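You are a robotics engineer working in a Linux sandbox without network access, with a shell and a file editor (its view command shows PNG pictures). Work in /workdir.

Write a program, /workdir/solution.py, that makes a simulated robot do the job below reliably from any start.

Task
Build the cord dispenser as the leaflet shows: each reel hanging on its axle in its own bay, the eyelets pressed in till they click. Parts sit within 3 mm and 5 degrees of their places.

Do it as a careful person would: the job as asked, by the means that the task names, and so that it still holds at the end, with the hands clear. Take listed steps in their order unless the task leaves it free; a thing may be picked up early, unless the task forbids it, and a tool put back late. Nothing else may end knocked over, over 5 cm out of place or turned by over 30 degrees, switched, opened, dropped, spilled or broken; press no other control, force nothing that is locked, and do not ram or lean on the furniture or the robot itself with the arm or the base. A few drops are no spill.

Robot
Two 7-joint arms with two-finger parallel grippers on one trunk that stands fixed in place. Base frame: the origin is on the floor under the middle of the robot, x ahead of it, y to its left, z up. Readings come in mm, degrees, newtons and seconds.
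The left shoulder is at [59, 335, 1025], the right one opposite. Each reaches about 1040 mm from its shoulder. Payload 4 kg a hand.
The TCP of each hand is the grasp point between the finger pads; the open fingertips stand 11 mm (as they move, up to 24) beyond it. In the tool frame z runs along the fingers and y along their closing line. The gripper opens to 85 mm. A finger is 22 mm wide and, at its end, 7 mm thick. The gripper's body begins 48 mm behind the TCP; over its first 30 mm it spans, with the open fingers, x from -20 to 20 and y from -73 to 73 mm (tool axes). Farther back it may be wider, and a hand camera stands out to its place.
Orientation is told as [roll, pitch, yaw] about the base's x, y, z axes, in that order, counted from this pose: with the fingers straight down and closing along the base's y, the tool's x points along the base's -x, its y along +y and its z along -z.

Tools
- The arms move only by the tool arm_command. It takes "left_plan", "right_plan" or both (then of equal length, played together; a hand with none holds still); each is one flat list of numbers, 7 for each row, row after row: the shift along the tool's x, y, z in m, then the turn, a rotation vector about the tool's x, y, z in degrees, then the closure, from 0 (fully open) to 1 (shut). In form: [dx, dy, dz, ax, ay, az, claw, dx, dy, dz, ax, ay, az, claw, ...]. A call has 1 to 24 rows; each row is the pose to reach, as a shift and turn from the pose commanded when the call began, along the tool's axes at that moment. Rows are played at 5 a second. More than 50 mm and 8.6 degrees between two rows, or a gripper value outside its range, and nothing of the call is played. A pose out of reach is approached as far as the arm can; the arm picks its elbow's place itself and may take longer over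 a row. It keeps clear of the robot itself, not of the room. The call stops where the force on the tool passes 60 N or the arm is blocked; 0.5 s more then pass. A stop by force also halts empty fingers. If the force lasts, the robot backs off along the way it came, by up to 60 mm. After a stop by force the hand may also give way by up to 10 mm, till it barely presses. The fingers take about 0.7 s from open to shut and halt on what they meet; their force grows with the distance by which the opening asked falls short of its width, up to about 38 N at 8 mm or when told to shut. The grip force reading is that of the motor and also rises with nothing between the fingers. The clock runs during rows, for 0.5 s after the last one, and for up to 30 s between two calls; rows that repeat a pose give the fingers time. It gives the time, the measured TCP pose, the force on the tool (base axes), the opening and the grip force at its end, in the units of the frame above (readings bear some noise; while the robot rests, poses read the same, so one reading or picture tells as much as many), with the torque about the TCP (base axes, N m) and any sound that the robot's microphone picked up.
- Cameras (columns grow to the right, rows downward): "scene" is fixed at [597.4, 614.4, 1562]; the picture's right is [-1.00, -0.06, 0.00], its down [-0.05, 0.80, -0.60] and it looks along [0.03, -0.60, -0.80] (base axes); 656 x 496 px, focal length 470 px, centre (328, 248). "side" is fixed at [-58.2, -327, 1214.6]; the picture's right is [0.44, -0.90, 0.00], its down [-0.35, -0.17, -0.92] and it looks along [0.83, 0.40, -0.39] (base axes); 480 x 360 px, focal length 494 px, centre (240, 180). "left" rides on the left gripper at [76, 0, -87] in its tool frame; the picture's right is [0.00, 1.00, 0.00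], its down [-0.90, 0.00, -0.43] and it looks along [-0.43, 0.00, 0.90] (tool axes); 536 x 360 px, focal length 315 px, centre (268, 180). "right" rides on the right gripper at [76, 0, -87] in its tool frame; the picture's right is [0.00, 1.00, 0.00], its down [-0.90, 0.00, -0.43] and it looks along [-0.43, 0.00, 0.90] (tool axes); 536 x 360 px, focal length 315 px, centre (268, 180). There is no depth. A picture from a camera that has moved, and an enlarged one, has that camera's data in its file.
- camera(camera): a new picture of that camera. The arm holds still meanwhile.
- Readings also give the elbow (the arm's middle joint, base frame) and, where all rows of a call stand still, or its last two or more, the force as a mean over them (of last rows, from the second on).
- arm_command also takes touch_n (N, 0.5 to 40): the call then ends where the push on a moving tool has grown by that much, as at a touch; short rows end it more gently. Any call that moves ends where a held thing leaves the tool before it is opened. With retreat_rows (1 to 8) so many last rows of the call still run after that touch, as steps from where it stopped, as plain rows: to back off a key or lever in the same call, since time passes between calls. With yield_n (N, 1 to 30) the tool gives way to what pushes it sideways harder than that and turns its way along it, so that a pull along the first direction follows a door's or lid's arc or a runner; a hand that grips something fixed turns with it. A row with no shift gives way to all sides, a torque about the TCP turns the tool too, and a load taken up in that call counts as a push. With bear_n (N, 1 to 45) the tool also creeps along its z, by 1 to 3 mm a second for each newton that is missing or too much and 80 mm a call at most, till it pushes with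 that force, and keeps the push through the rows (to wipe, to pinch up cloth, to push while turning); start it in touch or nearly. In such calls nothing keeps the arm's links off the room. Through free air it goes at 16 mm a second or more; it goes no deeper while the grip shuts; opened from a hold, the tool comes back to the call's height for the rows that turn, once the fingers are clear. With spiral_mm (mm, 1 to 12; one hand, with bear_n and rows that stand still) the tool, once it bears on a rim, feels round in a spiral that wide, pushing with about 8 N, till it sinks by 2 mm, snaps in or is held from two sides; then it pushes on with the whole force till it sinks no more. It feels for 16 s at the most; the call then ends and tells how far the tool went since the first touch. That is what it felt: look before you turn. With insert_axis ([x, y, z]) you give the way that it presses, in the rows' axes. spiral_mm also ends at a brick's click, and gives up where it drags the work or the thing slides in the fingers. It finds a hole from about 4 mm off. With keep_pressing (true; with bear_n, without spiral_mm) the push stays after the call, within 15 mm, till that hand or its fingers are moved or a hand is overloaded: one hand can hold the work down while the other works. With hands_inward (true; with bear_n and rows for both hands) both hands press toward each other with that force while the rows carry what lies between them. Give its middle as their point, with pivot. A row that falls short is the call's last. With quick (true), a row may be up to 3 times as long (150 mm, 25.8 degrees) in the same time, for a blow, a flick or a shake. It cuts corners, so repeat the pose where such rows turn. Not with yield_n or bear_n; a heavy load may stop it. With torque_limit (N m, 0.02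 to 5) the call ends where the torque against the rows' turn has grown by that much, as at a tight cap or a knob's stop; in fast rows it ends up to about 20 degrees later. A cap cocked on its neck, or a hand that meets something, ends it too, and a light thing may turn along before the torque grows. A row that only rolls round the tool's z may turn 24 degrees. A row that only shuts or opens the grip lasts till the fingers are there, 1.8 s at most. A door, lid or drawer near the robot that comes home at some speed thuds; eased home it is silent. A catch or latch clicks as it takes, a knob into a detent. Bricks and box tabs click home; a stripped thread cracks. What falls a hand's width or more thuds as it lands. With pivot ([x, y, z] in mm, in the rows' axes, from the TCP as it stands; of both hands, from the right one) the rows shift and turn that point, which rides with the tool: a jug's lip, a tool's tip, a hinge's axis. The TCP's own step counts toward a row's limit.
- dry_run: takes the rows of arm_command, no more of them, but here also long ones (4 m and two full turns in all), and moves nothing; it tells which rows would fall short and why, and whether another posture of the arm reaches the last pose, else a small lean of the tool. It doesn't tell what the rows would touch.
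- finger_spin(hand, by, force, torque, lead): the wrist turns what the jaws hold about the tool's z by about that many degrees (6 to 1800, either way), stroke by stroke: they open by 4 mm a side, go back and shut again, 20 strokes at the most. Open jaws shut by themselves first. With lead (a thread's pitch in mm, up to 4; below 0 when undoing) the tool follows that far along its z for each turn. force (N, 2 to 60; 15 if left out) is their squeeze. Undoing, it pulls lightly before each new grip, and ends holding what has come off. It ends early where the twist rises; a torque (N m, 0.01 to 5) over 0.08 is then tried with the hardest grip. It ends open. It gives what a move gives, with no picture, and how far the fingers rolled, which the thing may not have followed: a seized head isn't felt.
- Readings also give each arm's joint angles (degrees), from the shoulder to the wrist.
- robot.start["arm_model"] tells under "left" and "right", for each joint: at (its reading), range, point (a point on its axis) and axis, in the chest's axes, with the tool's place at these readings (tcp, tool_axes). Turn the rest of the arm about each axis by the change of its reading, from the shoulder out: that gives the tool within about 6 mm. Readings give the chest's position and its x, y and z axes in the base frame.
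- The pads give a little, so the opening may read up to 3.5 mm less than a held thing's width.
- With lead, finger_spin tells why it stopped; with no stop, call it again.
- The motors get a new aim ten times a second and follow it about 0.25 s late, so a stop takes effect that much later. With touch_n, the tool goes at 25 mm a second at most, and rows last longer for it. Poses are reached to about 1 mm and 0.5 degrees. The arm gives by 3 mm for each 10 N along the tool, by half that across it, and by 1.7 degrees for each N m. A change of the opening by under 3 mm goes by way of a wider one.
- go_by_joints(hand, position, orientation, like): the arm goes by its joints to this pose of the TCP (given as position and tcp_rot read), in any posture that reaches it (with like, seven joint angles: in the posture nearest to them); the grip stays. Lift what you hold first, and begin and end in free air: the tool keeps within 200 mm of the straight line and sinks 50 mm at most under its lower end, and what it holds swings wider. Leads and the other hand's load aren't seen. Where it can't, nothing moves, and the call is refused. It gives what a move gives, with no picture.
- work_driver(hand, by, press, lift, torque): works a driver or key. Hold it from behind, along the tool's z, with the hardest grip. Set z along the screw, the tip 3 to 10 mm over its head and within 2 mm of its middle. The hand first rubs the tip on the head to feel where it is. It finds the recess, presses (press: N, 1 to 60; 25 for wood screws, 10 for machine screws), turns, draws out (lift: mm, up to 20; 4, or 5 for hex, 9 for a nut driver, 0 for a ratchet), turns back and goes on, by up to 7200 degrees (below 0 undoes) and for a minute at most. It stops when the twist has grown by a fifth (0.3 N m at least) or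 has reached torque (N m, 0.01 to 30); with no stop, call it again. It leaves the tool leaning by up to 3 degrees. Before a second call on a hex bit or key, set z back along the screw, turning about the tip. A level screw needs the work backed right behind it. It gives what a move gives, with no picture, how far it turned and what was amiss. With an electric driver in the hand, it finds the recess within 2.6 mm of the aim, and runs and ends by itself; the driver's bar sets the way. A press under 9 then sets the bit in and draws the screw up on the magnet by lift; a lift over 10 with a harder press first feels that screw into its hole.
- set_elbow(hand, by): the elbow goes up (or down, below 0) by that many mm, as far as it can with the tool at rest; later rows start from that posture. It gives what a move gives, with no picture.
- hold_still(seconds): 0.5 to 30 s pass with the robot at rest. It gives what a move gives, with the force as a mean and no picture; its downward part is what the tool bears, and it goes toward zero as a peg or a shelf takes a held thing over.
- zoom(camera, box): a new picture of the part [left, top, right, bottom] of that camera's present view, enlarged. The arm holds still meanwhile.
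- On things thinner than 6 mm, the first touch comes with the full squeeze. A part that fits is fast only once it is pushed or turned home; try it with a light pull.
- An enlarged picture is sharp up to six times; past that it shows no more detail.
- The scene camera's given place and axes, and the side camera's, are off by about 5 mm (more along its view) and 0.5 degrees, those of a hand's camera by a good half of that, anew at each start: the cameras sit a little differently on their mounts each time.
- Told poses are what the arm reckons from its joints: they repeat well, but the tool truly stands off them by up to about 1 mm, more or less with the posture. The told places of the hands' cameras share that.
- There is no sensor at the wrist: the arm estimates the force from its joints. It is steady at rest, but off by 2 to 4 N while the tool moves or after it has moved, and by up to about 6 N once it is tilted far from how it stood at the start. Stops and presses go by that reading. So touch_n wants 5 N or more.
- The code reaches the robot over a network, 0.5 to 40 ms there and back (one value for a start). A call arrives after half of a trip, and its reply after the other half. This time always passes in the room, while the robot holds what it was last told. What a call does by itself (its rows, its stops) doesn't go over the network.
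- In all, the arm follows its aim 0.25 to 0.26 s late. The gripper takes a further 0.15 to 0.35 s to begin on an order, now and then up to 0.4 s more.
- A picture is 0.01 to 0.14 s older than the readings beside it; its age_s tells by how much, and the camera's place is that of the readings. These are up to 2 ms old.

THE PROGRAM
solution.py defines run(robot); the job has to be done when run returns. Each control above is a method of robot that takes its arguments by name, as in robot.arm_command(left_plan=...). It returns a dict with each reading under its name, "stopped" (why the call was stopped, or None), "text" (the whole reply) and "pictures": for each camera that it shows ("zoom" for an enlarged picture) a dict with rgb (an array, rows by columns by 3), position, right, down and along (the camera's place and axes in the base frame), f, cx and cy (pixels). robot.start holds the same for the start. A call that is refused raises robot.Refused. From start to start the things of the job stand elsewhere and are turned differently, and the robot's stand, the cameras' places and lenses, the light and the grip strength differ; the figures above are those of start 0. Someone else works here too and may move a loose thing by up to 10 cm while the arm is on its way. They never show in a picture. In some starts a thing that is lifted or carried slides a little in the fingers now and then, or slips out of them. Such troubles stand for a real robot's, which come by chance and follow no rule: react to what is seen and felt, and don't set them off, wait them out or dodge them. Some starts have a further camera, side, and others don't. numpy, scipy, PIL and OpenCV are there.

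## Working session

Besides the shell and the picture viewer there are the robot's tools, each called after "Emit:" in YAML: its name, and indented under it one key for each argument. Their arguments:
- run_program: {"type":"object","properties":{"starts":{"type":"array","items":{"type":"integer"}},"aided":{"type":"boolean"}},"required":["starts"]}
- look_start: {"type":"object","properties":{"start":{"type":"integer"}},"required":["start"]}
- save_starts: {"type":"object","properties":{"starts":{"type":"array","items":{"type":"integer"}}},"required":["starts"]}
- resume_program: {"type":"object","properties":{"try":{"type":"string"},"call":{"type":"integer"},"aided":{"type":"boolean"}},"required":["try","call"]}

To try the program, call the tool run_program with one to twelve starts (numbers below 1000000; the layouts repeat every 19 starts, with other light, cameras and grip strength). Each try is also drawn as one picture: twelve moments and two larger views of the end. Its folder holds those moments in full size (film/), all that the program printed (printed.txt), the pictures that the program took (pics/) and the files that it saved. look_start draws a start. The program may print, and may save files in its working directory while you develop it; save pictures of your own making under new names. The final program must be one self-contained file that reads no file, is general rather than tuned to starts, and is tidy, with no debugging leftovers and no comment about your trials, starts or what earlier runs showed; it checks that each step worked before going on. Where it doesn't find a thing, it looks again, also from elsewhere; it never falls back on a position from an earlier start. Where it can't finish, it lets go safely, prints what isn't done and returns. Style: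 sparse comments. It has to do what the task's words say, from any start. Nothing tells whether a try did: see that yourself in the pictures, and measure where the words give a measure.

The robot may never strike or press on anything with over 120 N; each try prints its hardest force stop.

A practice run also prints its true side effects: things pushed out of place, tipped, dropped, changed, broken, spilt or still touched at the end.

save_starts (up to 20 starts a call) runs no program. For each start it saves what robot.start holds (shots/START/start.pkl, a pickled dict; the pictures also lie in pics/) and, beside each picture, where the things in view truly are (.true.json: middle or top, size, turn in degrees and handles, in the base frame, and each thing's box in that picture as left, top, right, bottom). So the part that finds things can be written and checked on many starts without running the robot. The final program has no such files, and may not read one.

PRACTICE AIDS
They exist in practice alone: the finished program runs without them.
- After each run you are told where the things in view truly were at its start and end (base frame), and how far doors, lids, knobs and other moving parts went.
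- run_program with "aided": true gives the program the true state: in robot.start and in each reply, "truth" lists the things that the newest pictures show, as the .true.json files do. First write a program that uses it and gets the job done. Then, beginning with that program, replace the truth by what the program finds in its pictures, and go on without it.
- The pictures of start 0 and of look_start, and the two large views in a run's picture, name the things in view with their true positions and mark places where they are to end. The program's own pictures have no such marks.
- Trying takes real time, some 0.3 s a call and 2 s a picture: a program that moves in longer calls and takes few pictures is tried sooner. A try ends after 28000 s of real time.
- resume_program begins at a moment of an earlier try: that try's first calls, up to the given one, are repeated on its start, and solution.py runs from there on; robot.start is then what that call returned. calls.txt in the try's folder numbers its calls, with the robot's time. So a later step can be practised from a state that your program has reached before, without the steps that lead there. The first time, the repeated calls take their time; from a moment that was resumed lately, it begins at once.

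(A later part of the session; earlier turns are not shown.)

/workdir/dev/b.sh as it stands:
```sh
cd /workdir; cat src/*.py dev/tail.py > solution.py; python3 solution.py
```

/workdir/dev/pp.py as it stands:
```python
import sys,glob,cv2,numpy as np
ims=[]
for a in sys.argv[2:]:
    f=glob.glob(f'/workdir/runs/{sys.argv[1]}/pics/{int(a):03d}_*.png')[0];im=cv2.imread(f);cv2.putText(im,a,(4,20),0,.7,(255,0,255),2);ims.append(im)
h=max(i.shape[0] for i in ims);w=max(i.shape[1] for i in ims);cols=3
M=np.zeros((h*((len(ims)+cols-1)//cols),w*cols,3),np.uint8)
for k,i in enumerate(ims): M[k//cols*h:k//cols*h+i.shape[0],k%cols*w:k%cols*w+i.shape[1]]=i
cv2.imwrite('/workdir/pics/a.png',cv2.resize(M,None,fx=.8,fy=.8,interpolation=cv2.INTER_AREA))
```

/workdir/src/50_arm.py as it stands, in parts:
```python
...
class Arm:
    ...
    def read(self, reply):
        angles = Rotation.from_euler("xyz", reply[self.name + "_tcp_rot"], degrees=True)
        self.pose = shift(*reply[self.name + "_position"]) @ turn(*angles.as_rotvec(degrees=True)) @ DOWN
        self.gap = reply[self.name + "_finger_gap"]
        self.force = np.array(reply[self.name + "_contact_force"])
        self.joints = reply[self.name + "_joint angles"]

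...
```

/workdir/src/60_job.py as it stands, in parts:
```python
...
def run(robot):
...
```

View /workdir/pics/last12b.png

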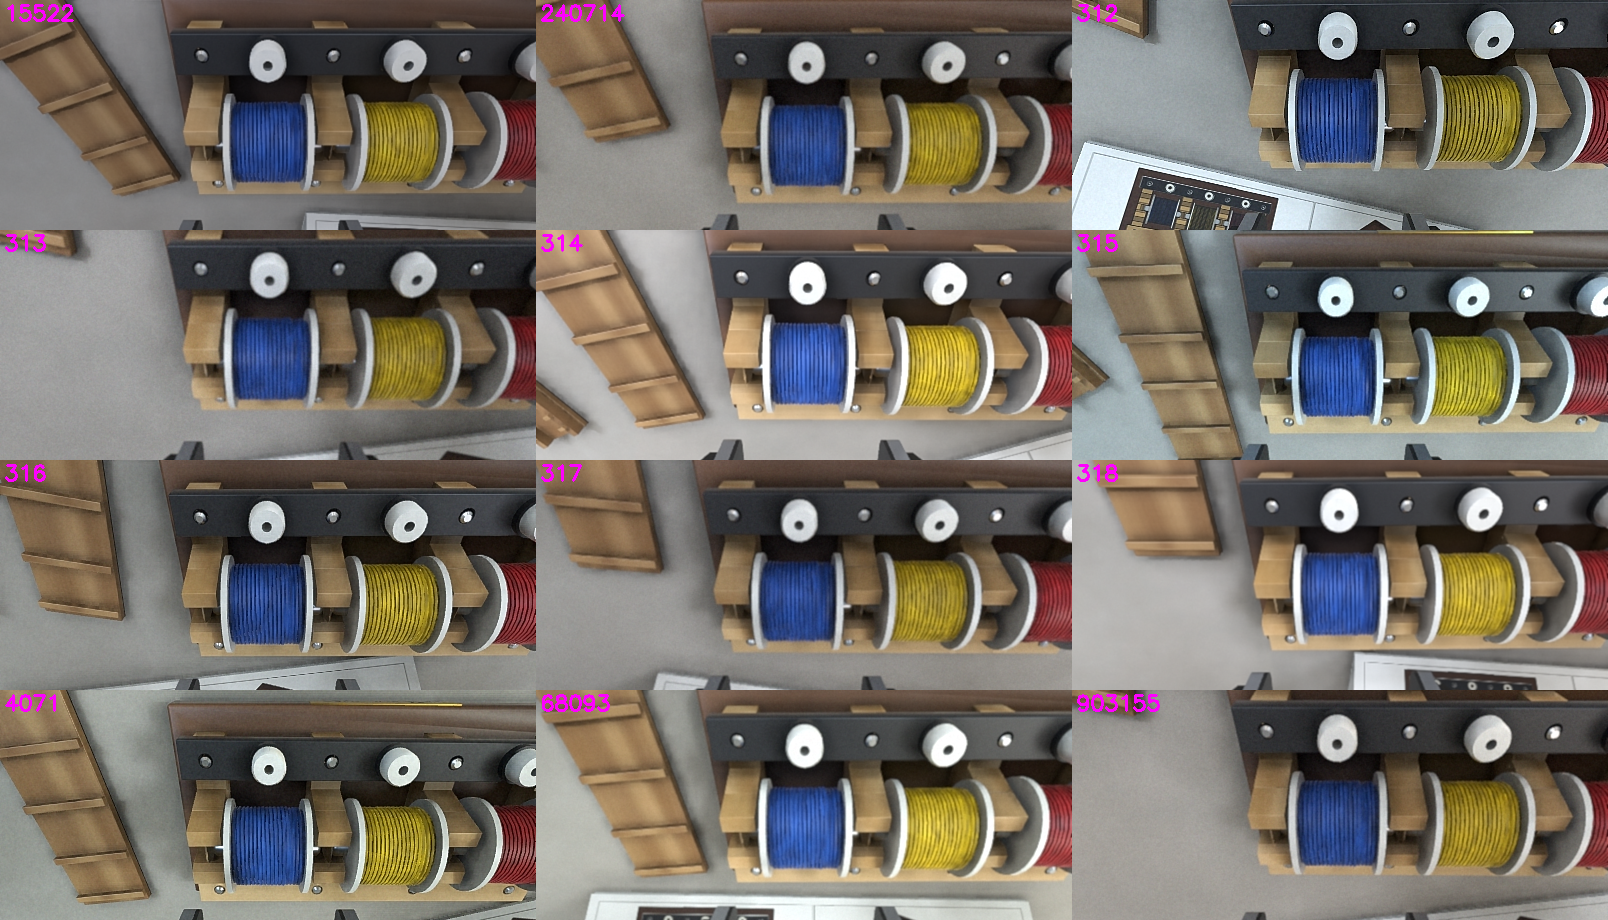

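View /workdir/runs/024_start317/film.png

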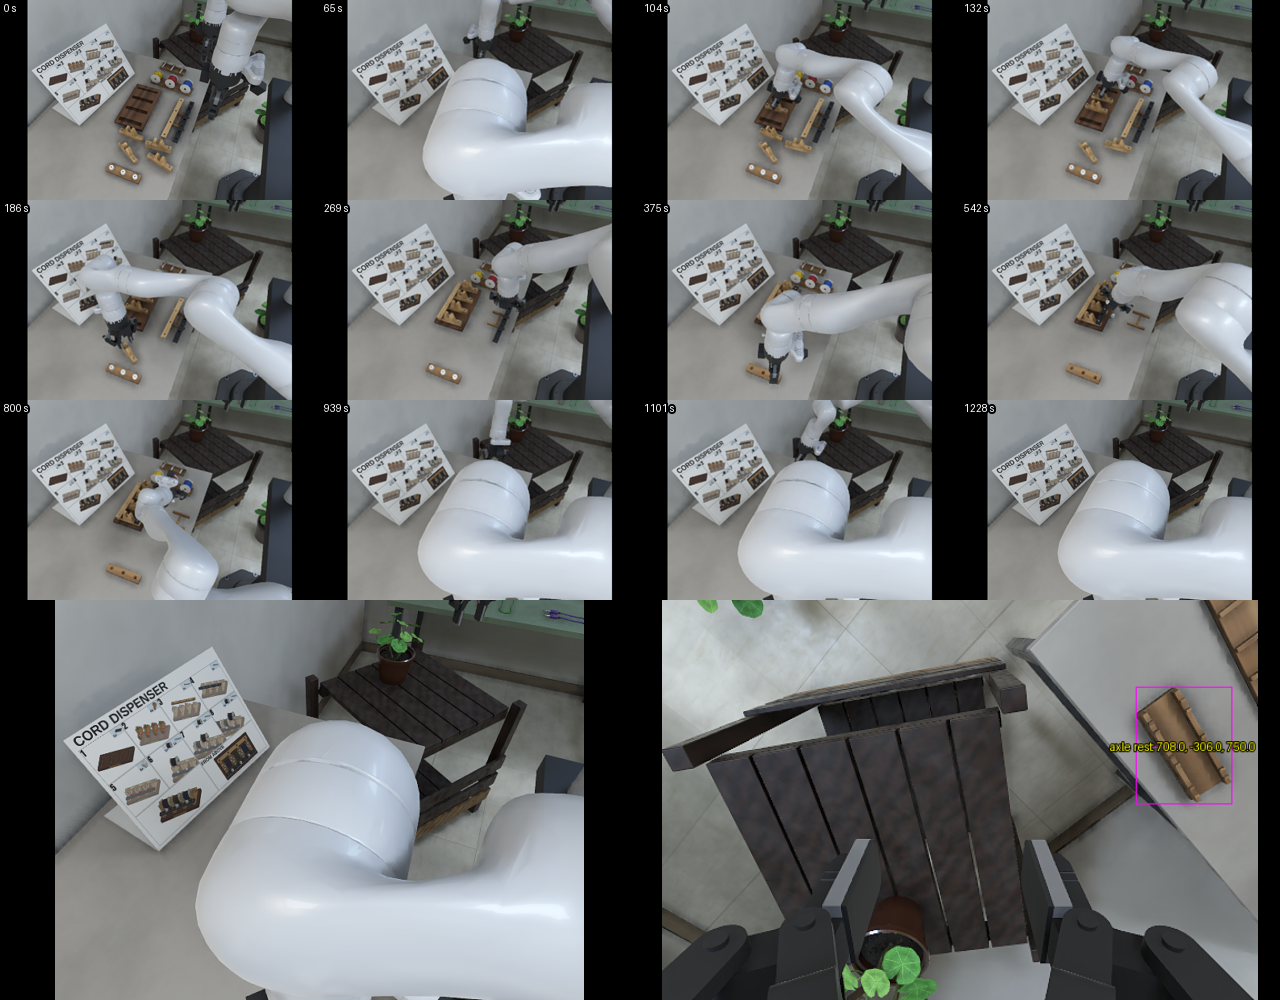

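```bash
cd /workdir && cat > dev/ev.py <<'E'
import glob,cv2,numpy as np,sys
def seq(d):
    t=''.join('.' if l.split()[3][0] in 'ag' else l.split()[3][0] for l in open(d+'/calls.txt'))
    return t,[f for f in sorted(glob.glob(d+'/pics/*.png'),key=lambda f:int(f.split('/')[-1].split('_')[0])) if '/000_' not in f]
def sheet(items,out,cols=6,size=(333,224)):
    ims=[]
    for run,pat,n,*skip in items:
        t,fs=seq('/workdir/runs/'+run); i=t.index(pat); k=sum(c!='.' for c in t[:i])
        sel=fs[k:k+n] if not skip else [fs[k+j] for j in skip[0]]
        for f in sel:
            im=cv2.resize(cv2.imread(f),size,interpolation=cv2.INTER_AREA); cv2.putText(im,run.split('start')[-1]+' '+f.split('/')[-1][:-4],(4,16),0,.5,(255,0,255),2); ims.append(im)
        while len(ims)%cols: ims.append(np.zeros_like(ims[0]))
    cv2.imwrite(out,np.vstack([np.hstack(ims[i:i+cols]) for i in range(0,len(ims),cols)]))
E
python3 - <<'E' 2>&1 | tail
exec(open('/workdir/dev/ev.py').read())
sheet([('024_start15522','c.........c.c.............c',6),('024_start314','c.........c......c........c',6),('024_start316','c........c.c.c.c...z',18),('024_start318','c.......c.c.............c',24)],'/workdir/pics/events2.png')
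E
```

```text
(no output)
```

View /workdir/pics/events2.png

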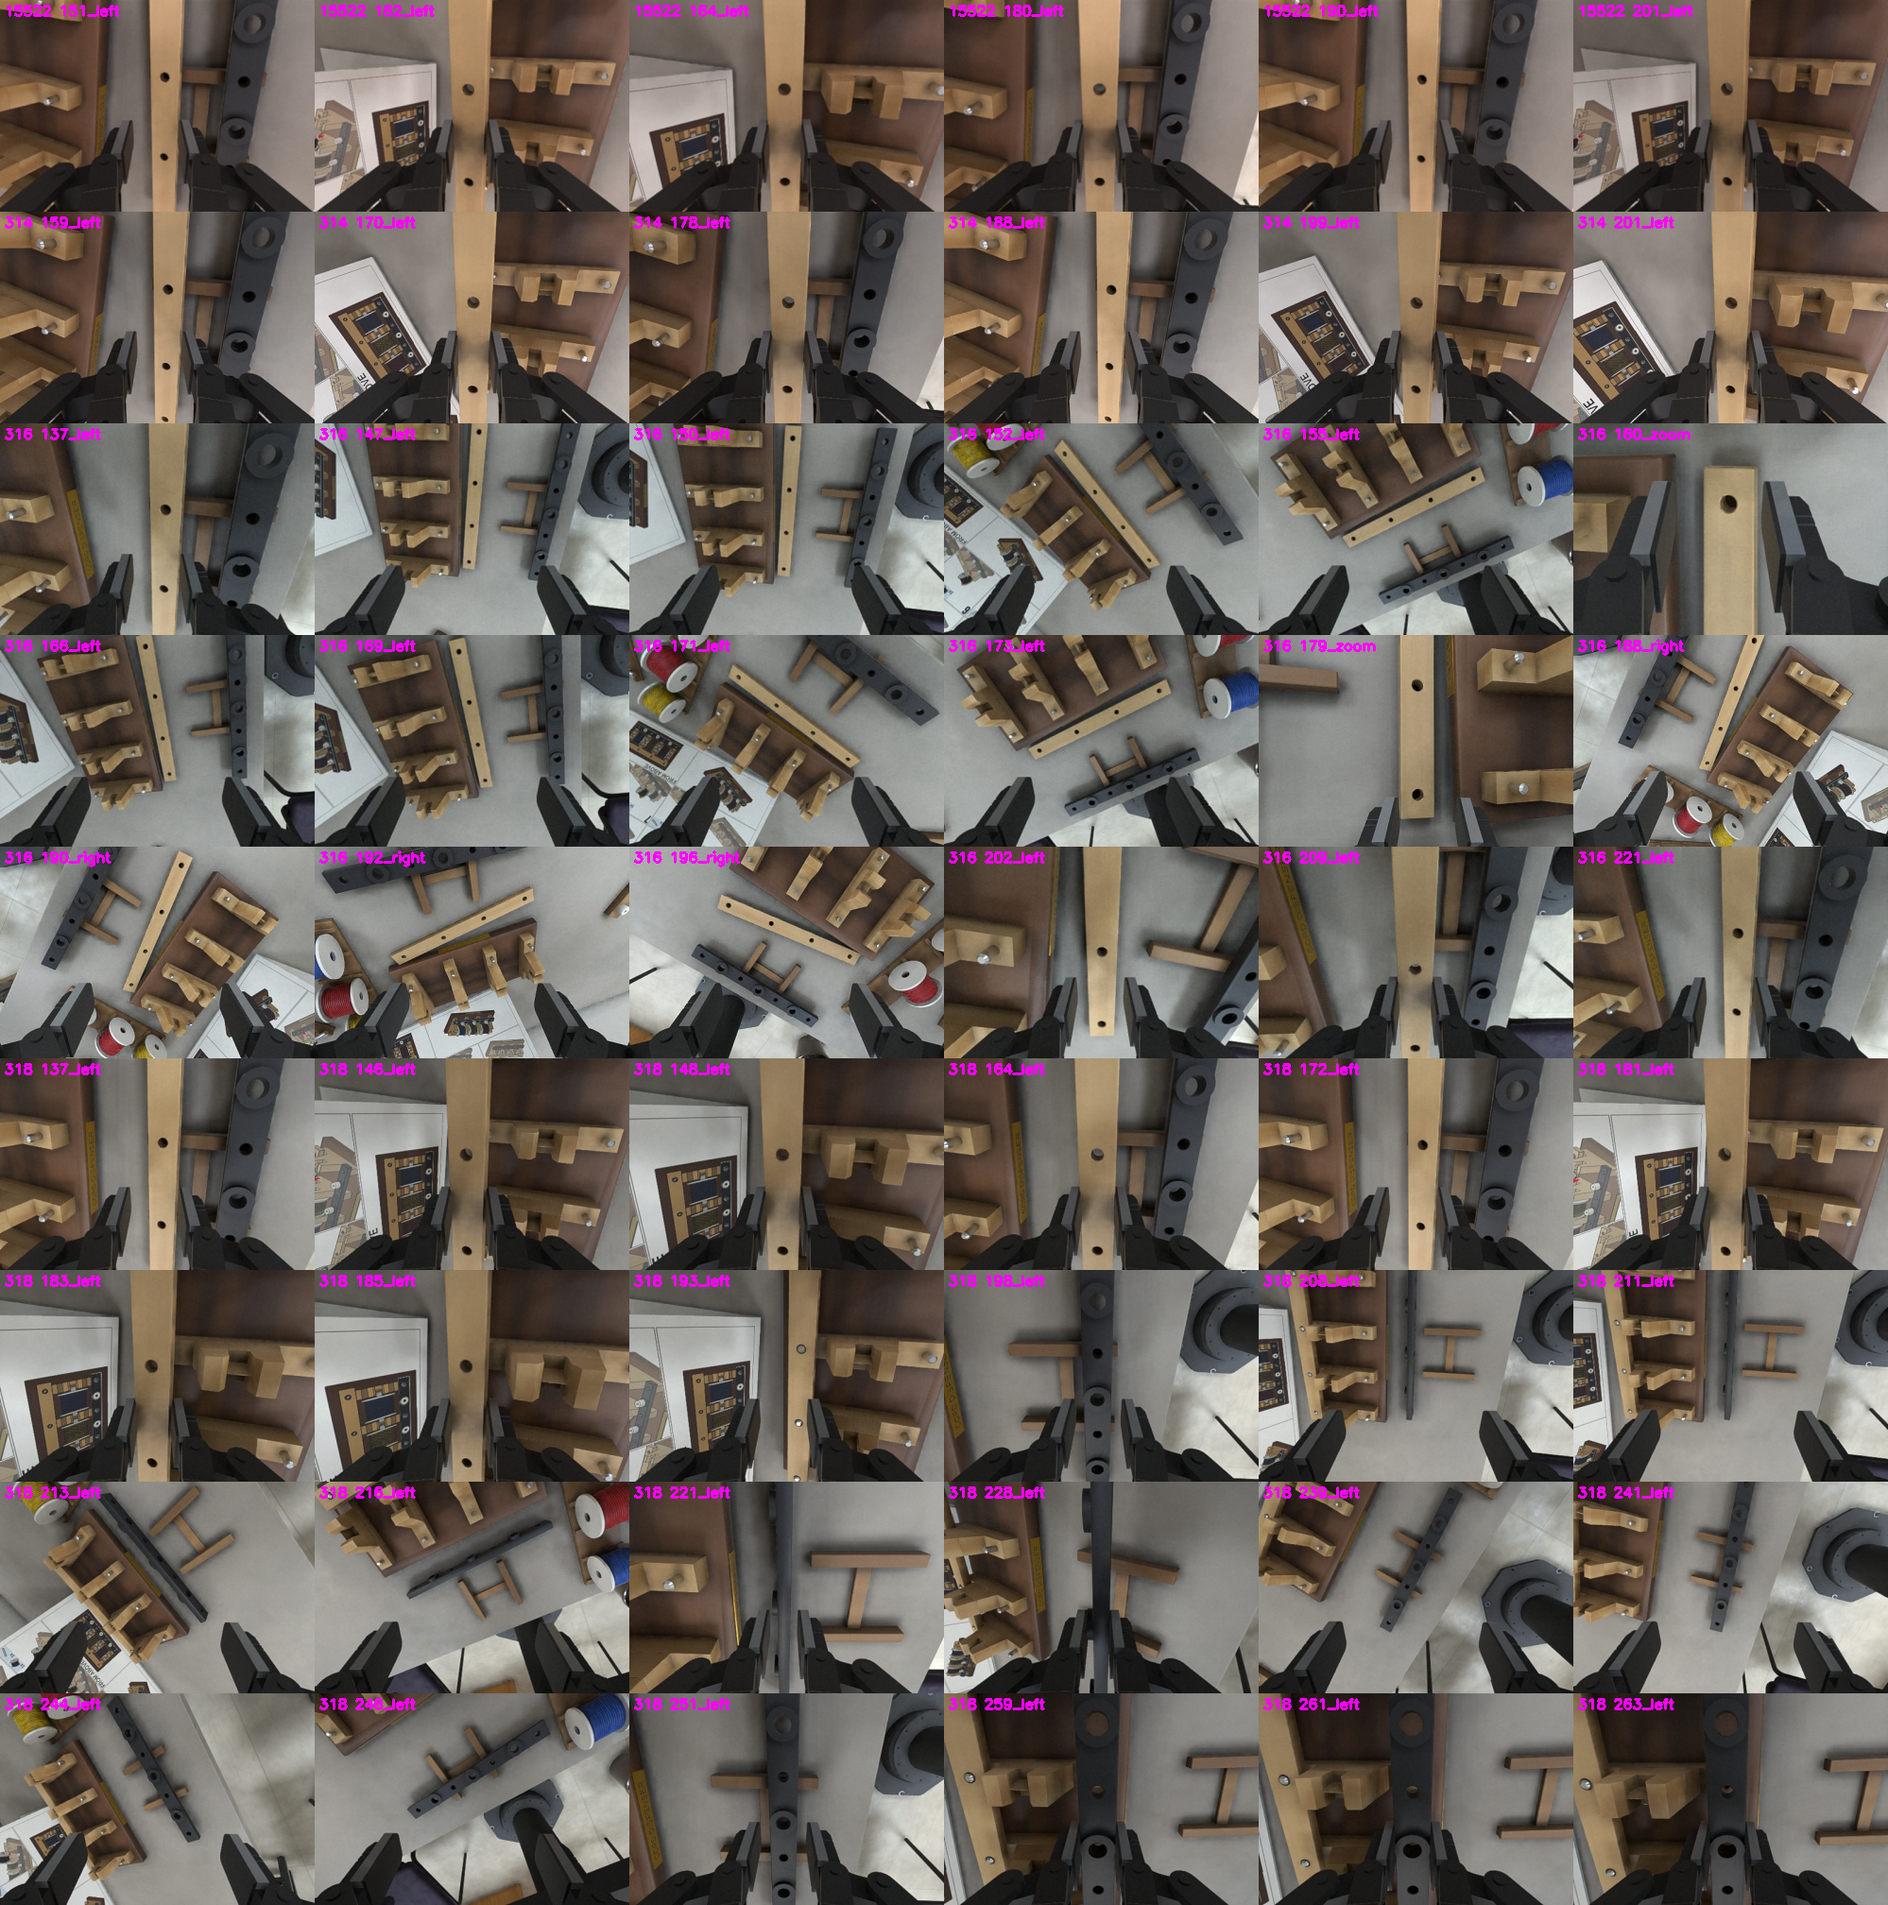

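```bash
cd /workdir && python3 - <<'E' 2>&1 | tail
exec(open('/workdir/dev/ev.py').read())
t,fs=seq('/workdir/runs/024_start317')
pat='z.........c.cz.cz.cz....z'
i=t.index(pat)
# pick first picture of every group and lone zooms
idx=[];k=0
s=t[i:]
import re
for m in re.finditer('[cz]',s):
    before=s[max(0,m.start()-3):m.start()]
    if before=='...' or m.start()==0: idx.append(k)
    k+=1
sheet([('024_start317',pat,0,idx[:42]),('024_start315','z.........c.c.c.c....z',6)],'/workdir/pics/events3.png')
E
```

```text
(no output)
```

View /workdir/pics/events3.png

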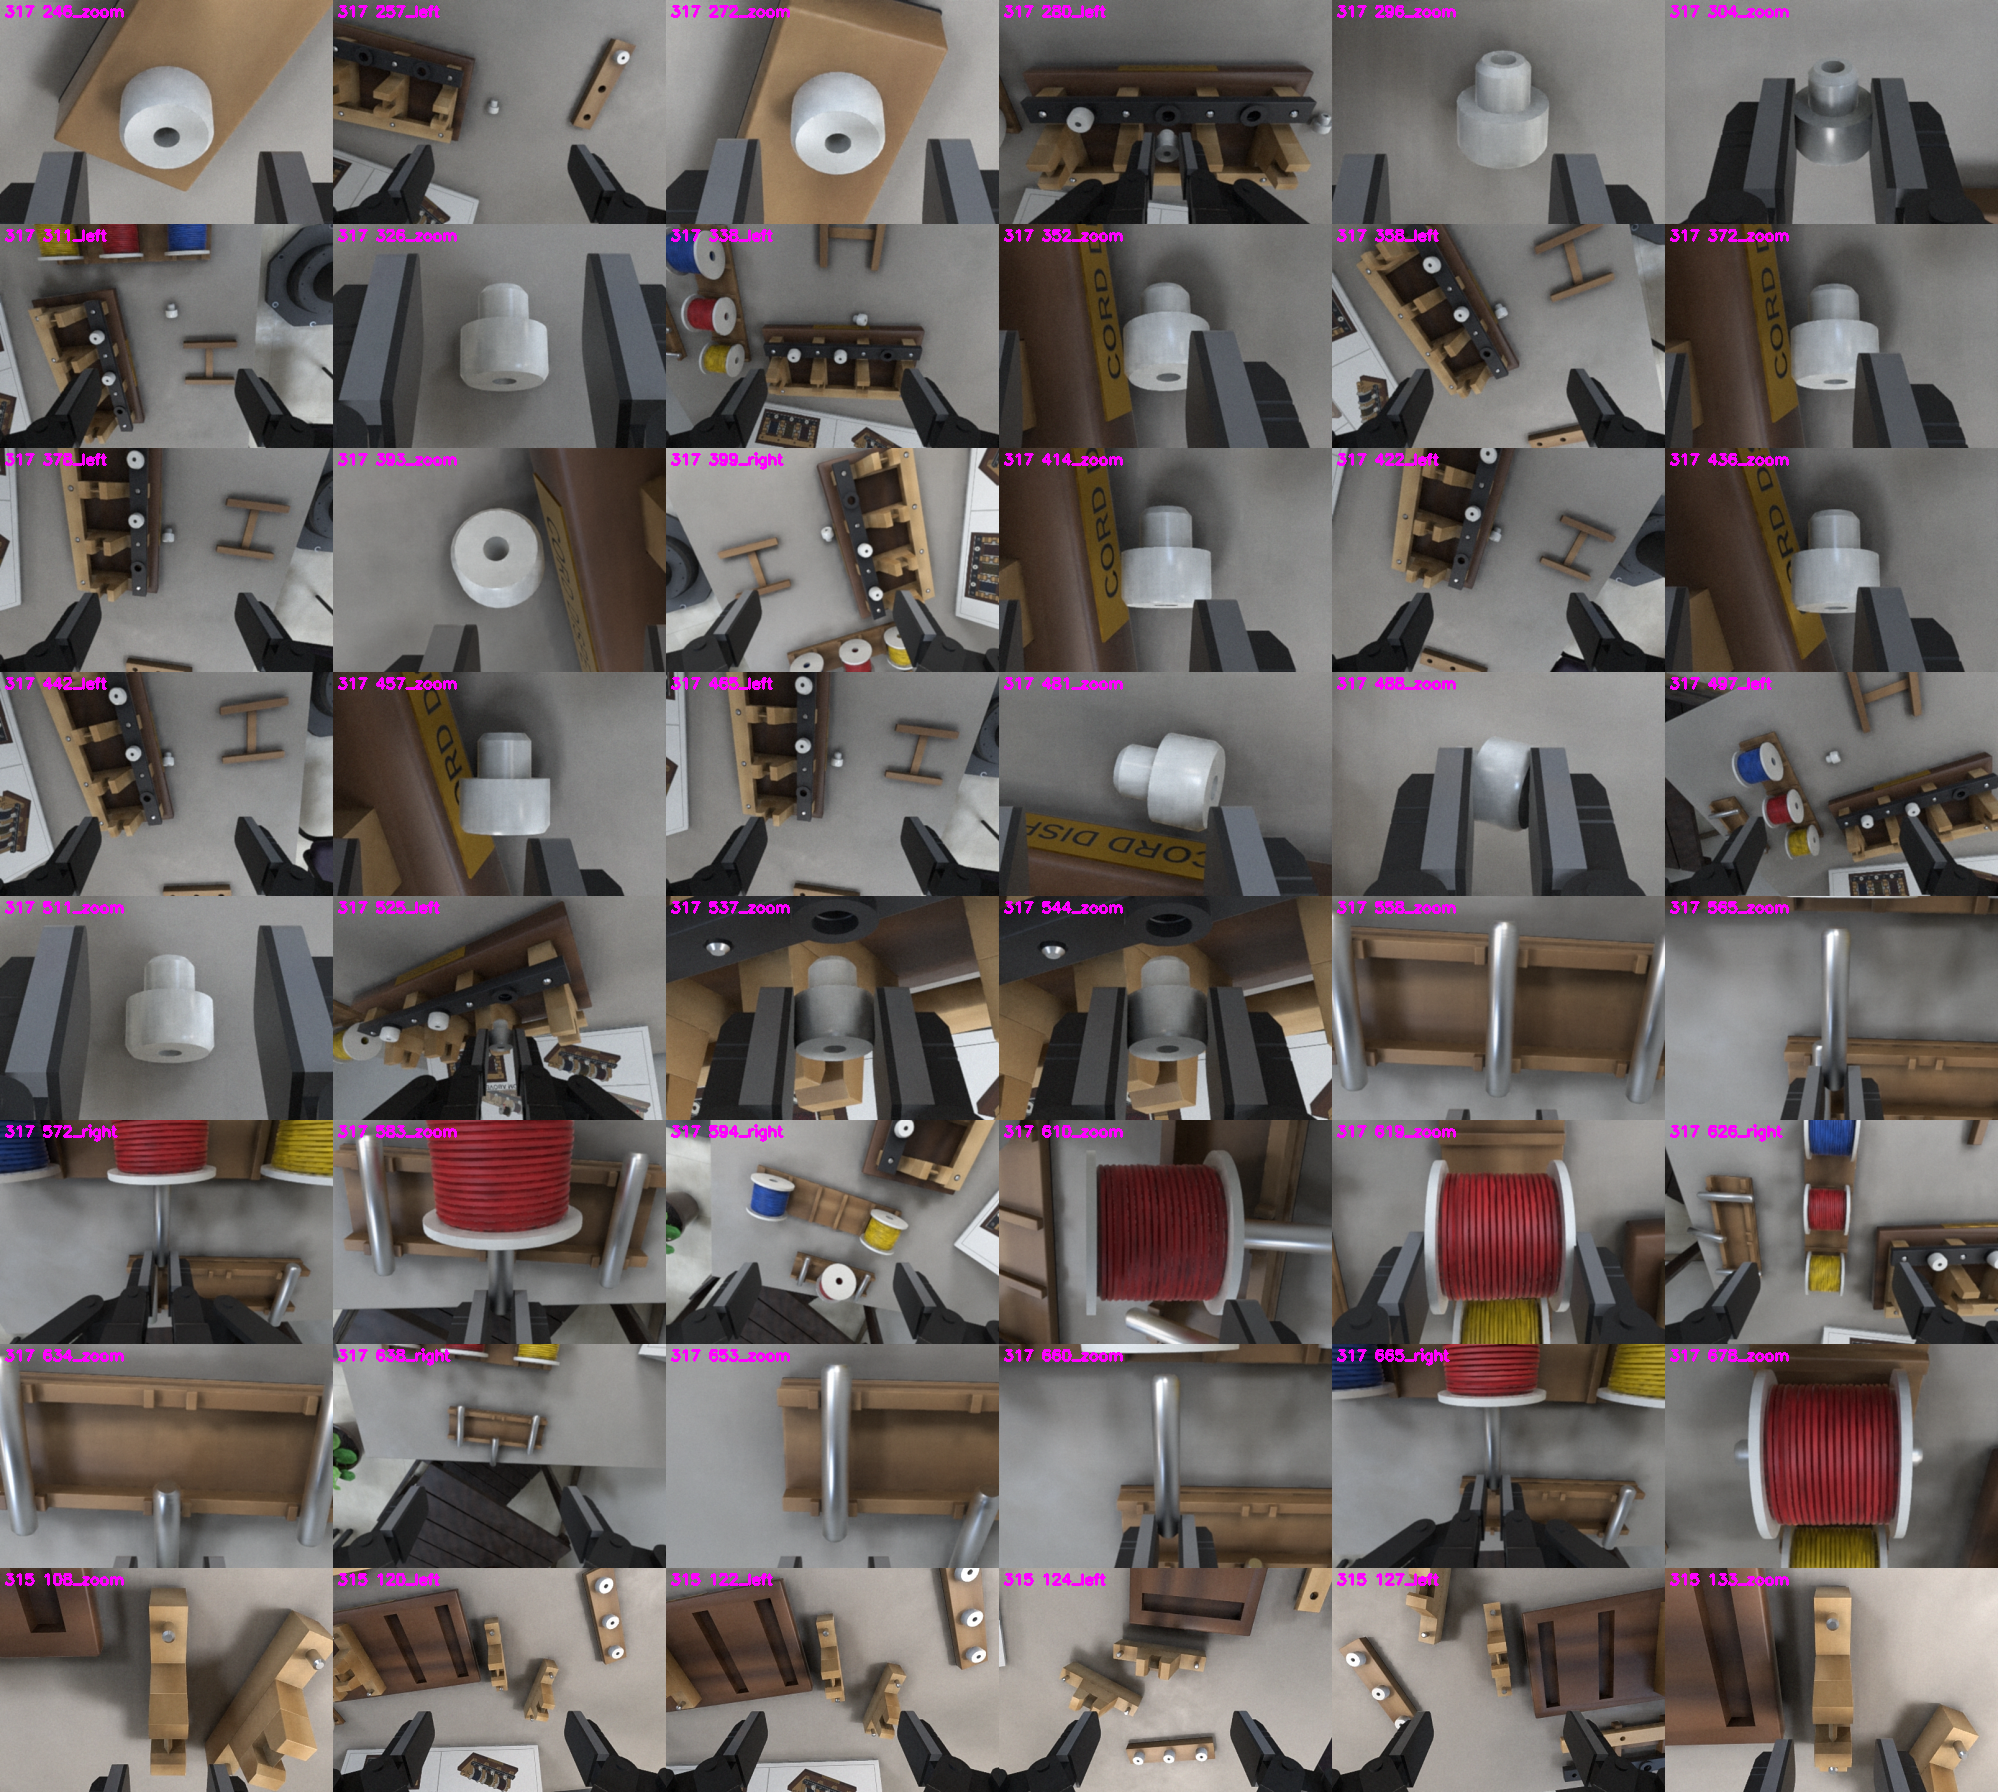

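```bash
cd /workdir && cp solution.py /tmp/solution_v24.py && cp -r src /tmp/src_bak8 && sh dev/b.sh && sed -n 1434,1502p /tmp/solution_v24.py && sed -n 741,900p /tmp/solution_v24.py; ls runs/024_start317/pics | grep -E '^5[678]' | grep png | tr '\n' ' '
```

```text
    def rearrange(self, part, targets, limit=np.inf):
        """Sets a part down where it is easier to take on to a target. False if that gains nothing."""
        if not self.can_grasp(part, part.pose):
            self.drag(part)
            raise self.bench.lose(part, "could not be grasped where it lay")
        extras, stations = self.bench.stations(part)
        onward = np.array([60 - 30 * pose[2, 2] if part.shape in (*RAILS, REEL) and pose[2, 2] < 0.9 else
                           min(map(first, self.plans(part, pose, targets)), default=0) for pose in stations])
        plans = self.plans(part, part.pose, stations, exact=False)
        if all(plan.cost + cost == np.inf for plan, cost in zip(plans, onward)):
            good = np.argsort(onward)[:12]
            onward = [min(onward[good] + [*map(first, self.plans(part, pose, stations[good], exact=False))])
                      if plan.arm else np.inf for plan, pose in zip(plans, stations)]
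        options = [plan._replace(cost=extra + plan.cost + cost)
                   for extra, plan, cost in zip(extras, plans, onward) if plan.arm and cost < limit - 4]
        if options:
            plan = min(options, key=first)
            self.pick(part, plan)
            self.set_down(plan.end)
        return bool(options)

    # ------------------------------------------------------------ picking up and setting down

    def hover(self, part, grasp):
        """Brings the open hand just short of its grasp and finds the part exactly."""
        for _ in range(4):
            goal = part.pose @ grasp.pose
            self.travel(raised(goal, part.corners()[:, 2].max() + 14 - apply(goal, hand_shape(0).corners)[:, 2].min()))
            self.arm.grip(part.opening(grasp))
            if self.see_part(part, self.arm.look(part.corners())) < 4:
                return
        raise self.bench.lose(part, "does not keep still")

    def reach_down(self, part, grasp):
        arm, goal = self.arm, part.pose @ grasp.pose
        arm.trim()
        arm.feel(goal, 8, 5)
        if arm.pose[2, 3] > goal[2, 3] + 3:
            self.bench.blocked.append(goal)
            arm.move(raised(arm.pose, 30))
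            raise self.bench.lose(part, "cannot be reached by the fingers")

    def centre_axle(self, reel, grasp):
        """Centres the reel between the fingers, then the axle, whose length proves that it is there."""
        arm = self.arm
        self.reach_down(reel, grasp)
        arm.grip(grasp.width - 2)
        arm.grip(OPEN)
        self.reach_down(reel, pinch(0, (0, 0, 0), 63, 7, np.degrees(np.arcsin(grasp.pose[0, 2]))))
        arm.grip(58)
        length = arm.gap
        arm.grip(reel.opening(grasp))
        arm.move(raised(reel.pose @ grasp.pose, 3), 8)
        if length < 61.3:
            self.bench.threaded.remove(reel.name)
            self.bench.last_seen["axle"] = place(reel.pose)
            raise self.bench.lose(reel, "has no axle in it")

    def pick(self, part, plan, mounting=False):
        if not plan.arm:
            raise self.bench.lose(part, "cannot be grasped where it lies")
        self.use(plan.arm)
        arm, grasp, part.pose = plan.arm, plan.grasp, plan.start
        self.hover(part, grasp)
        if mounting and part.shape is REEL:
            self.centre_axle(part, grasp)
        self.reach_down(part, grasp)
        arm.grip(0)
# ---------------------------------------------------------------- an arm and its camera

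DOWN = turn(y=180)
LENS = shift(76, 0, -87) @ turn(y=-25.55) @ turn(z=90)
OPEN = 85.3
USUAL_JOINTS = (-38, 20, -30, 80, 10, 83)


class Setback(Exception):
    """A step did not work out and may be tried again."""


class OutOfReach(Setback):
    """The arm does not get there from its present posture."""


def lean_of(pose):
    """The tool's lean from the vertical, as a rotation vector in the base frame."""
    axis = np.cross(-Z, pose[:3, 2])
    return unit(axis) * np.degrees(np.arctan2(norm(axis), -pose[2, 2]))


def yaw_of(pose):
    return heading(turn(*-lean_of(pose)) @ pose)


def raised(pose, height):
    return shift(z=height) @ pose


class Arm:
    def __init__(self, robot, name):
        self.robot, self.name = robot, name
        self.side = 1 if name == "left" else -1
        self.shoulder = np.add(robot.start["chest position"], robot.start["arm_model"][name]["point"][1])
        self.mount_error = np.eye(4)
        self.opening = OPEN
        self.clicks = 0
        self.read(robot.start)
        self.aim = self.pose
        self.cast = (0, 0)
        self.cast = colour_cast(self.view(robot.start["pictures"][name]))

    def call(self, control, **arguments):
        try:
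            reply = control(**arguments)
        except self.robot.Refused as refusal:
            raise Setback(f"the robot refused a call: {refusal}") from refusal
        self.clicks += len(re.findall("heard:.*(?:snap|click)", reply["text"]))
        return reply

    def read(self, reply):
        angles = Rotation.from_euler("xyz", reply[self.name + "_tcp_rot"], degrees=True)
        self.pose = shift(*reply[self.name + "_position"]) @ turn(*angles.as_rotvec(degrees=True)) @ DOWN
        self.gap = reply[self.name + "_finger_gap"]
        self.force = np.array(reply[self.name + "_contact_force"])
        self.joints = reply[self.name + "_joint angles"]

    def posture(self, pose):
        """The wrist's distance from the shoulder, its bend and its roll, with the elbow up and out."""
        out = place(pose) - 309.5 * pose[:3, 2] - self.shoulder
        span, ahead = norm(out), unit(out)
        outward = unit(np.cross(Z, ahead))
        elbow = 0.82 * np.cross(ahead, outward) + 0.57 * self.side * outward
        slant = np.arccos(np.clip((span ** 2 + 314.5 ** 2 - 421 ** 2) / (2 * span * 314.5), -1, 1))
        forearm = (np.cos(slant) * ahead - np.sin(slant) * elbow) @ pose[:3, :3]
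        return span, np.degrees(np.arccos(forearm[2])), -self.side * np.degrees(np.arctan2(forearm[1], forearm[0]))

    def strain(self, pose):
        """0 for an easy pose, growing towards the arm's limits; infinite beyond them."""
        span, bend, roll = self.posture(pose)
        if not 300 < span < 731 or bend > 113 or abs(roll) > 177:
            return np.inf
        return (max(span - 690, 0) / 20) ** 2 + (max(abs(roll) - 160, 0) / 6) ** 2 + max(bend - 103, 0) / 5

    def effort(self, pose):
        """How unhandy it is to work at a pose, coming from above."""
        if pose[2, 2] > -0.4:
            return np.inf
        return (max(self.strain(pose), self.strain(raised(pose, 40))) + abs(self.posture(pose)[2] - 125) / 80
                + (norm(lean_of(pose)) / 25) ** 2)

    def play(self, poses, **options):
        """Plays poses as rows. Returns why the arm stopped early, or None."""
        claw = float(np.interp(self.opening, (0, 20.9, 42.8, OPEN), (1, 0.75, 0.5, 0)))
        for done in range(0, len(poses), 20):
            batch = poses[done:done + 20]
            rows = [[*to_twist(inv(self.aim) @ pose) / (1e3, 1e3, 1e3, 1, 1, 1), claw] for pose in batch]
            reply = self.call(self.robot.arm_command, **{self.name + "_plan": np.ravel(rows).tolist()}, **options)
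            self.read(reply)
            if reply["stopped"] or "out of reach" in reply["text"]:
                self.aim = self.pose
                return reply["stopped"] or "out of reach"
            self.aim = batch[-1]
        return None

    def way(self, start, goal, step, turn_step):
        """Poses on the straight line to goal; the wrist rolls the way round that its joint allows."""
        spin = wrap(yaw_of(goal) - yaw_of(start))
        if abs(spin) > 5 or norm(place(goal) - place(start)) > 120:
            roll = wrap(self.posture(goal)[2] + 180 * (abs(self.joints[4]) > 100 and self.joints[5] < 0))
            spin += 360 * round((self.side * (self.joints[6] - roll) - spin) / 360)
        a, b = (np.r_[place(pose), lean_of(pose)] for pose in (start, goal))
        count = int(max(norm(b[:3] - a[:3]) / step, (norm(b[3:] - a[3:]) + abs(spin)) / turn_step)) + 1
        strides = np.ones(count) if count < 2 or step < 10 else np.r_[0.4, np.ones(count - 1), 0.5, 0.15]
        return [from_twist(a + t * (b - a)) @ turn(z=yaw_of(start) + t * spin) @ DOWN
                for t in np.cumsum(strides) / strides.sum()]

    def move(self, goal, step=45.0, turn_step=8.0):
        for _ in range(3):
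            gap = self.gap
            stop = self.play(self.way(self.aim, goal, step, turn_step))
            if self.gap < gap - 6:
                raise Setback(f"something has slipped out of the {self.name} hand")
            if stop is None or np.abs(to_twist(inv(goal) @ self.pose)).max() < 1.5:
                return
            if stop != "out of reach" and "left the tool" not in stop:
                break
        raise (OutOfReach if stop == "out of reach" else Setback)(f"the {self.name} arm stopped: {stop}")

    def swing(self, goal):
        """Goes to goal by the joints, ending in the usual posture."""
        angles = Rotation.from_matrix((goal @ DOWN)[:3, :3]).as_euler("xyz", degrees=True)
        self.read(self.call(self.robot.go_by_joints, hand=self.name, position=place(goal).tolist(),
                            orientation=angles.tolist(), like=[*USUAL_JOINTS, float(self.posture(goal)[2])]))
        self.aim = goal

    def feel(self, goal, force, step=3.0):
        """Moves slowly to goal, or till the hand meets that force."""
        self.play(self.way(self.aim, goal, step, 2.0), touch_n=force)

    def push(self, depth):
        """Aims deeper than the hand can go, at a slant that makes the yielding arm press straight down."""
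        inward = unit((self.shoulder - place(self.aim)) * (1, 1, 0))
        goal = shift(*depth * (0.22 * inward - Z)) @ self.aim
        self.play(self.way(self.aim, goal, 2.0, 2.0) + [goal])

    def trim(self, share=0.8):
        """Takes the arm's present lag behind its aim into account for the next move."""
        self.aim = self.aim @ from_twist(to_twist(inv(self.aim) @ self.pose) * share * np.repeat((1, 0.6), 3))

    def settle(self, goal):
        """Moves to a goal nearby as exactly as the arm can."""
        for _ in range(3):
            self.trim()
            self.move(goal, 3)
            if norm(to_twist(inv(goal) @ self.pose)) < 0.55:
                return

    def grip(self, opening):
        if opening != self.opening:
            self.opening = opening
            self.play([self.aim] * 3)

    def view(self, picture):
        return View(picture, self.pose @ LENS @ self.mount_error, [(hand_shape(self.gap, False), self.pose)], self.cast)

    def look(self, points=None, margin=18):
        """A picture of the hand's camera, enlarged to the given points if any."""
        if points is not None:
565_zoom.png 566_right.png 572_right.png 574_right.png 576_right.png 578_right.png 583_zoom.png 
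```

Emit:
run_program:
  starts: [314,15522,317]
  aided: true

```text
start 314: the program ran to its end; ended at 691 s after 449 calls; force stops 0; side effects: none; picture: runs/025_start314/film.png
truly, at the start (base frame, mm): dispenser base middle [761.0, 32.0, 750.0], turned -107.0 degrees; side cheek middle [569.0, 164.0, 775.0], turned -85.0 degrees; side cheek middle [622.0, 215.0, 775.0], turned -84.0 degrees; side cheek middle [764.0, 232.0, 775.0], turned -89.0 degrees; side cheek middle [753.0, 286.0, 775.0], turned -83.0 degrees; steel axle middle [658.0, -305.0, 761.0], turned -172.0 degrees; red reel middle [690.0, -171.0, 776.0], turned 175.0 degrees; steel axle middle [713.0, -297.0, 761.0], turned -172.0 degrees; yellow reel middle [775.0, -178.0, 776.0], turned 175.0 degrees; steel axle middle [767.0, -289.0, 761.0], turned -172.0 degrees; blue reel middle [605.0, -164.0, 776.0], turned 175.0 degrees; guide rail middle [558.0, 13.0, 759.0], turned -91.0 degrees; tie rail middle [612.0, 12.0, 757.0], turned -91.0 degrees; cord eyelet middle [583.0, 375.0, 755.0], turned -96.0 degrees; cord eyelet middle [632.0, 369.0, 755.0], turned -96.0 degrees; cord eyelet middle [682.0, 364.0, 755.0], turned -96.0 degrees
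truly, at the end (base frame, mm): dispenser base middle [762.0, 32.0, 750.0], turned -107.0 degrees; side cheek middle [732.0, -69.0, 783.0], turned -106.0 degrees; side cheek middle [751.0, -2.0, 783.0], turned -106.0 degrees; side cheek middle [771.0, 65.0, 783.0], turned -106.0 degrees; side cheek middle [791.0, 132.0, 783.0], turned -106.0 degrees; steel axle middle [741.0, -36.0, 804.0], turned 163.0 degrees; red reel middle [782.0, 98.0, 803.0], turned -16.0 degrees; steel axle middle [782.0, 98.0, 804.0], turned 164.0 degrees; yellow reel middle [761.0, 31.0, 803.0], turned 164.0 degrees; steel axle middle [762.0, 31.0, 804.0], turned 163.0 degrees; blue reel middle [740.0, -36.0, 803.0], turned 163.0 degrees; guide rail middle [718.0, 44.0, 785.0], turned -106.0 degrees; tie rail middle [804.0, 19.0, 783.0], turned -106.0 degrees; cord eyelet middle [718.0, 44.0, 793.0], turned -96.0 degrees; cord eyelet middle [737.0, 111.0, 793.0], turned -125.0 degrees; cord eyelet middle [698.0, -23.0, 793.0], turned -121.0 degrees

start 15522: the program ran to its end; ended at 683 s after 452 calls; force stops 0; side effects: none; picture: runs/025_start15522/film.png
truly, at the start (base frame, mm): dispenser base middle [750.0, 25.0, 750.0], turned -102.0 degrees; side cheek middle [618.0, 210.0, 775.0], turned -87.0 degrees; side cheek middle [625.0, 262.0, 775.0], turned -93.0 degrees; side cheek middle [778.0, 217.0, 775.0], turned -88.0 degrees; side cheek middle [767.0, 264.0, 775.0], turned -85.0 degrees; steel axle middle [578.0, -302.0, 761.0], turned -175.0 degrees; red reel middle [686.0, -177.0, 776.0], turned -174.0 degrees; steel axle middle [632.0, -297.0, 761.0], turned -175.0 degrees; yellow reel middle [771.0, -168.0, 776.0], turned -174.0 degrees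; steel axle middle [687.0, -293.0, 761.0], turned -175.0 degrees; blue reel middle [602.0, -186.0, 776.0], turned -174.0 degrees; guide rail middle [558.0, 22.0, 759.0], turned -92.0 degrees; tie rail middle [612.0, 20.0, 757.0], turned -92.0 degrees; cord eyelet middle [578.0, 333.0, 755.0], turned -82.0 degrees; cord eyelet middle [628.0, 340.0, 755.0], turned -82.0 degrees; cord eyelet middle [677.0, 347.0, 755.0], turned -82.0 degrees
truly, at the end (base frame, mm): dispenser base middle [750.0, 25.0, 750.0], turned -102.0 degrees; side cheek middle [729.0, -78.0, 783.0], turned -102.0 degrees; side cheek middle [743.0, -9.0, 783.0], turned -102.0 degrees; side cheek middle [758.0, 59.0, 783.0], turned -102.0 degrees; side cheek middle [772.0, 127.0, 783.0], turned -102.0 degrees; steel axle middle [736.0, -43.0, 804.0], turned 168.0 degrees; red reel middle [764.0, 94.0, 803.0], turned 168.0 degrees; yellow reel middle [750.0, 25.0, 803.0], turned 168.0 degrees; steel axle middle [764.0, 92.0, 804.0], turned 168.0 degrees; blue reel middle [736.0, -43.0, 803.0], turned 168.0 degrees; guide rail middle [706.0, 34.0, 785.0], turned -102.0 degrees; tie rail middle [795.0, 16.0, 783.0], turned -102.0 degrees; cord eyelet middle [706.0, 34.0, 793.0], turned -91.0 degrees; cord eyelet middle [720.0, 102.0, 793.0], turned -79.0 degrees; cord eyelet middle [691.0, -35.0, 793.0], turned -115.0 degrees; eyelet block middle [628.0, 340.0, 747.0], turned -82.0 degrees

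start 317: the program ran to its end; ended at 710 s after 464 calls; force stops 0; side effects: none; picture: runs/025_start317/film.png
truly, at the start (base frame, mm): dispenser base middle [763.0, 15.0, 750.0], turned -88.0 degrees; side cheek middle [593.0, 188.0, 775.0], turned -84.0 degrees; side cheek middle [561.0, 248.0, 775.0], turned -101.0 degrees; side cheek middle [722.0, 180.0, 775.0], turned -92.0 degrees; side cheek middle [698.0, 258.0, 775.0], turned -117.0 degrees; steel axle middle [652.0, -303.0, 761.0], turned 175.0 degrees; red reel middle [669.0, -182.0, 776.0], turned 176.0 degrees; steel axle middle [707.0, -308.0, 761.0], turned 175.0 degrees; yellow reel middle [754.0, -187.0, 776.0], turned 176.0 degrees; steel axle middle [762.0, -312.0, 761.0], turned 175.0 degrees; blue reel middle [584.0, -176.0, 776.0], turned 176.0 degrees; guide rail middle [533.0, 21.0, 759.0], turned -91.0 degrees; tie rail middle [587.0, 20.0, 757.0], turned -91.0 degrees; cord eyelet middle [625.0, 337.0, 755.0], turned -89.0 degrees; cord eyelet middle [675.0, 338.0, 755.0], turned -89.0 degrees; cord eyelet middle [725.0, 339.0, 755.0], turned -89.0 degrees
truly, at the end (base frame, mm): dispenser base middle [760.0, -8.0, 750.0], turned -82.0 degrees; side cheek middle [774.0, -112.0, 783.0], turned -83.0 degrees; side cheek middle [756.0, 27.0, 783.0], turned -83.0 degrees; side cheek middle [765.0, -43.0, 783.0], turned -83.0 degrees; side cheek middle [747.0, 96.0, 783.0], turned 97.0 degrees; steel axle middle [769.0, -78.0, 804.0], turned -173.0 degrees; red reel middle [752.0, 62.0, 803.0], turned 7.0 degrees; yellow reel middle [760.0, -8.0, 803.0], turned -173.0 degrees; blue reel middle [769.0, -78.0, 803.0], turned -173.0 degrees; guide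 rail middle [715.0, -14.0, 785.0], turned -83.0 degrees; tie rail middle [805.0, -2.0, 783.0], turned -83.0 degrees; cord eyelet middle [724.0, -83.0, 793.0], turned -89.0 degrees; cord eyelet middle [706.0, 56.0, 793.0], turned -106.0 degrees; cord eyelet middle [715.0, -14.0, 793.0], turned -116.0 degrees; eyelet block middle [675.0, 338.0, 747.0], turned -89.0 degrees; axle rest middle [707.0, -308.0, 750.0], turned -95.0 degrees
```

```bash
cd /workdir && grep SETBACK runs/025_*/dbg.txt | cut -c1-220; echo; grep -n -B14 -A8 -m1 SETBACK runs/025_start15522/dbg.txt | cut -c1-330; python3 dev/pp.py 024_start317 566 572 574 576 578 583
```

```text
runs/025_start15522/dbg.txt:[135] SETBACK something has slipped out of the left hand
runs/025_start15522/dbg.txt:[135] SETBACK the tie rail has slipped out of the fingers
runs/025_start314/dbg.txt:[41] SETBACK something has slipped out of the left hand
runs/025_start314/dbg.txt:[41] SETBACK the cheek has slipped out of the fingers
runs/025_start317/dbg.txt:[123] SETBACK something has slipped out of the left hand
runs/025_start317/dbg.txt:[123] SETBACK the cheek has slipped out of the fingers
runs/025_start317/dbg.txt:[146] SETBACK the base was not where it had been

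86-[115]   base 0.59 [750.07  23.46 739.54   0.01   0.17 -11.98]
87-[115]   off 1.21 [-0.82  0.03 27.95 -0.28 -0.28 -0.26]
88-[117]   held 0.57 [-0.04 -0.06 -0.02 -0.03  0.03 -0.06] gap 18.0
89-[117]   base 0.58 [750.43  23.56 739.28  -0.02   0.23 -11.88]
90-[117]   off 0.97 [ 0.23 -0.46 17.    0.12 -0.11 -0.42]
91-[119] TEXT ["stopped in row 9 (left hand): the force on the tool changed by as much as was asked; the commanded pose now lies on the row's line, as far along as the tool got"]
92-[119]   down (0, 0) [-0.6  -0.4   9.59  0.02 -0.01 -0.05] [2.  0.  0.7]
93-[120]   down (0, 0) [-0.56 -0.05  0.69  0.02  0.19 -0.15] [-2.9 -2.   1.7]
94-[121]   push [755.4  58.2 812.5] [1.  0.3 3.4]
95-[125]   base 0.6 [750.4   23.48 739.33   0.09   0.27 -11.95]
96-[125]   result 0.62 [-1.19  0.2   0.46 -0.12  1.06 -0.2 ] 1.95
97-[125]  plan tie rail left 10.92 (array([611.59,  19.17, 752.  ]), array([ -5.75, -16.74,   0.  ]), array([542.19,  43.3 ,  16.16]), array([709.95,  63.78,  69.45]))
98-[129]   see tie rail 0.78 [ 0.31 -0.79 -0.   -0.04 -0.    0.01] [611.87  18.37 752.  ] 0.76
99-[131]   gap 23.6 [-1.2  0.2  1.7] [-0.56  0.35  0.84  0.25 -0.03  0.16]
100:[135] SETBACK something has slipped out of the left hand
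101-[135] SETBACK the tie rail has slipped out of the fingers
102-[136] TEXT ['stopped in row 1 (left hand): the held thing left the tool; the commanded pose is now the measured one']
103-[139]  candidate 0.5 [641.64  20.11 740.13   0.08  -0.08 176.73]
104-[145]  examine tie rail 0.85 [641.63  21.46 739.7   -0.     0.   176.67] True
105-[145]  plan tie rail None inf None
106-[145]  rearrange tie rail left 16.92 [611.59  19.17 752.    -0.    -0.    -2.29] [ 0. -0.  0.] [-0. -0.  0.]
107-[149]   see tie rail 0.76 [ 0.1   0.27  0.04 -0.03 -0.    0.02] [641.75  21.73 739.74] 0.94
108-[151]   gap 22.0 [ 0.2  0.2 -1.1] [-0.34  0.07  0.32  0.   -0.17  0.01]
```

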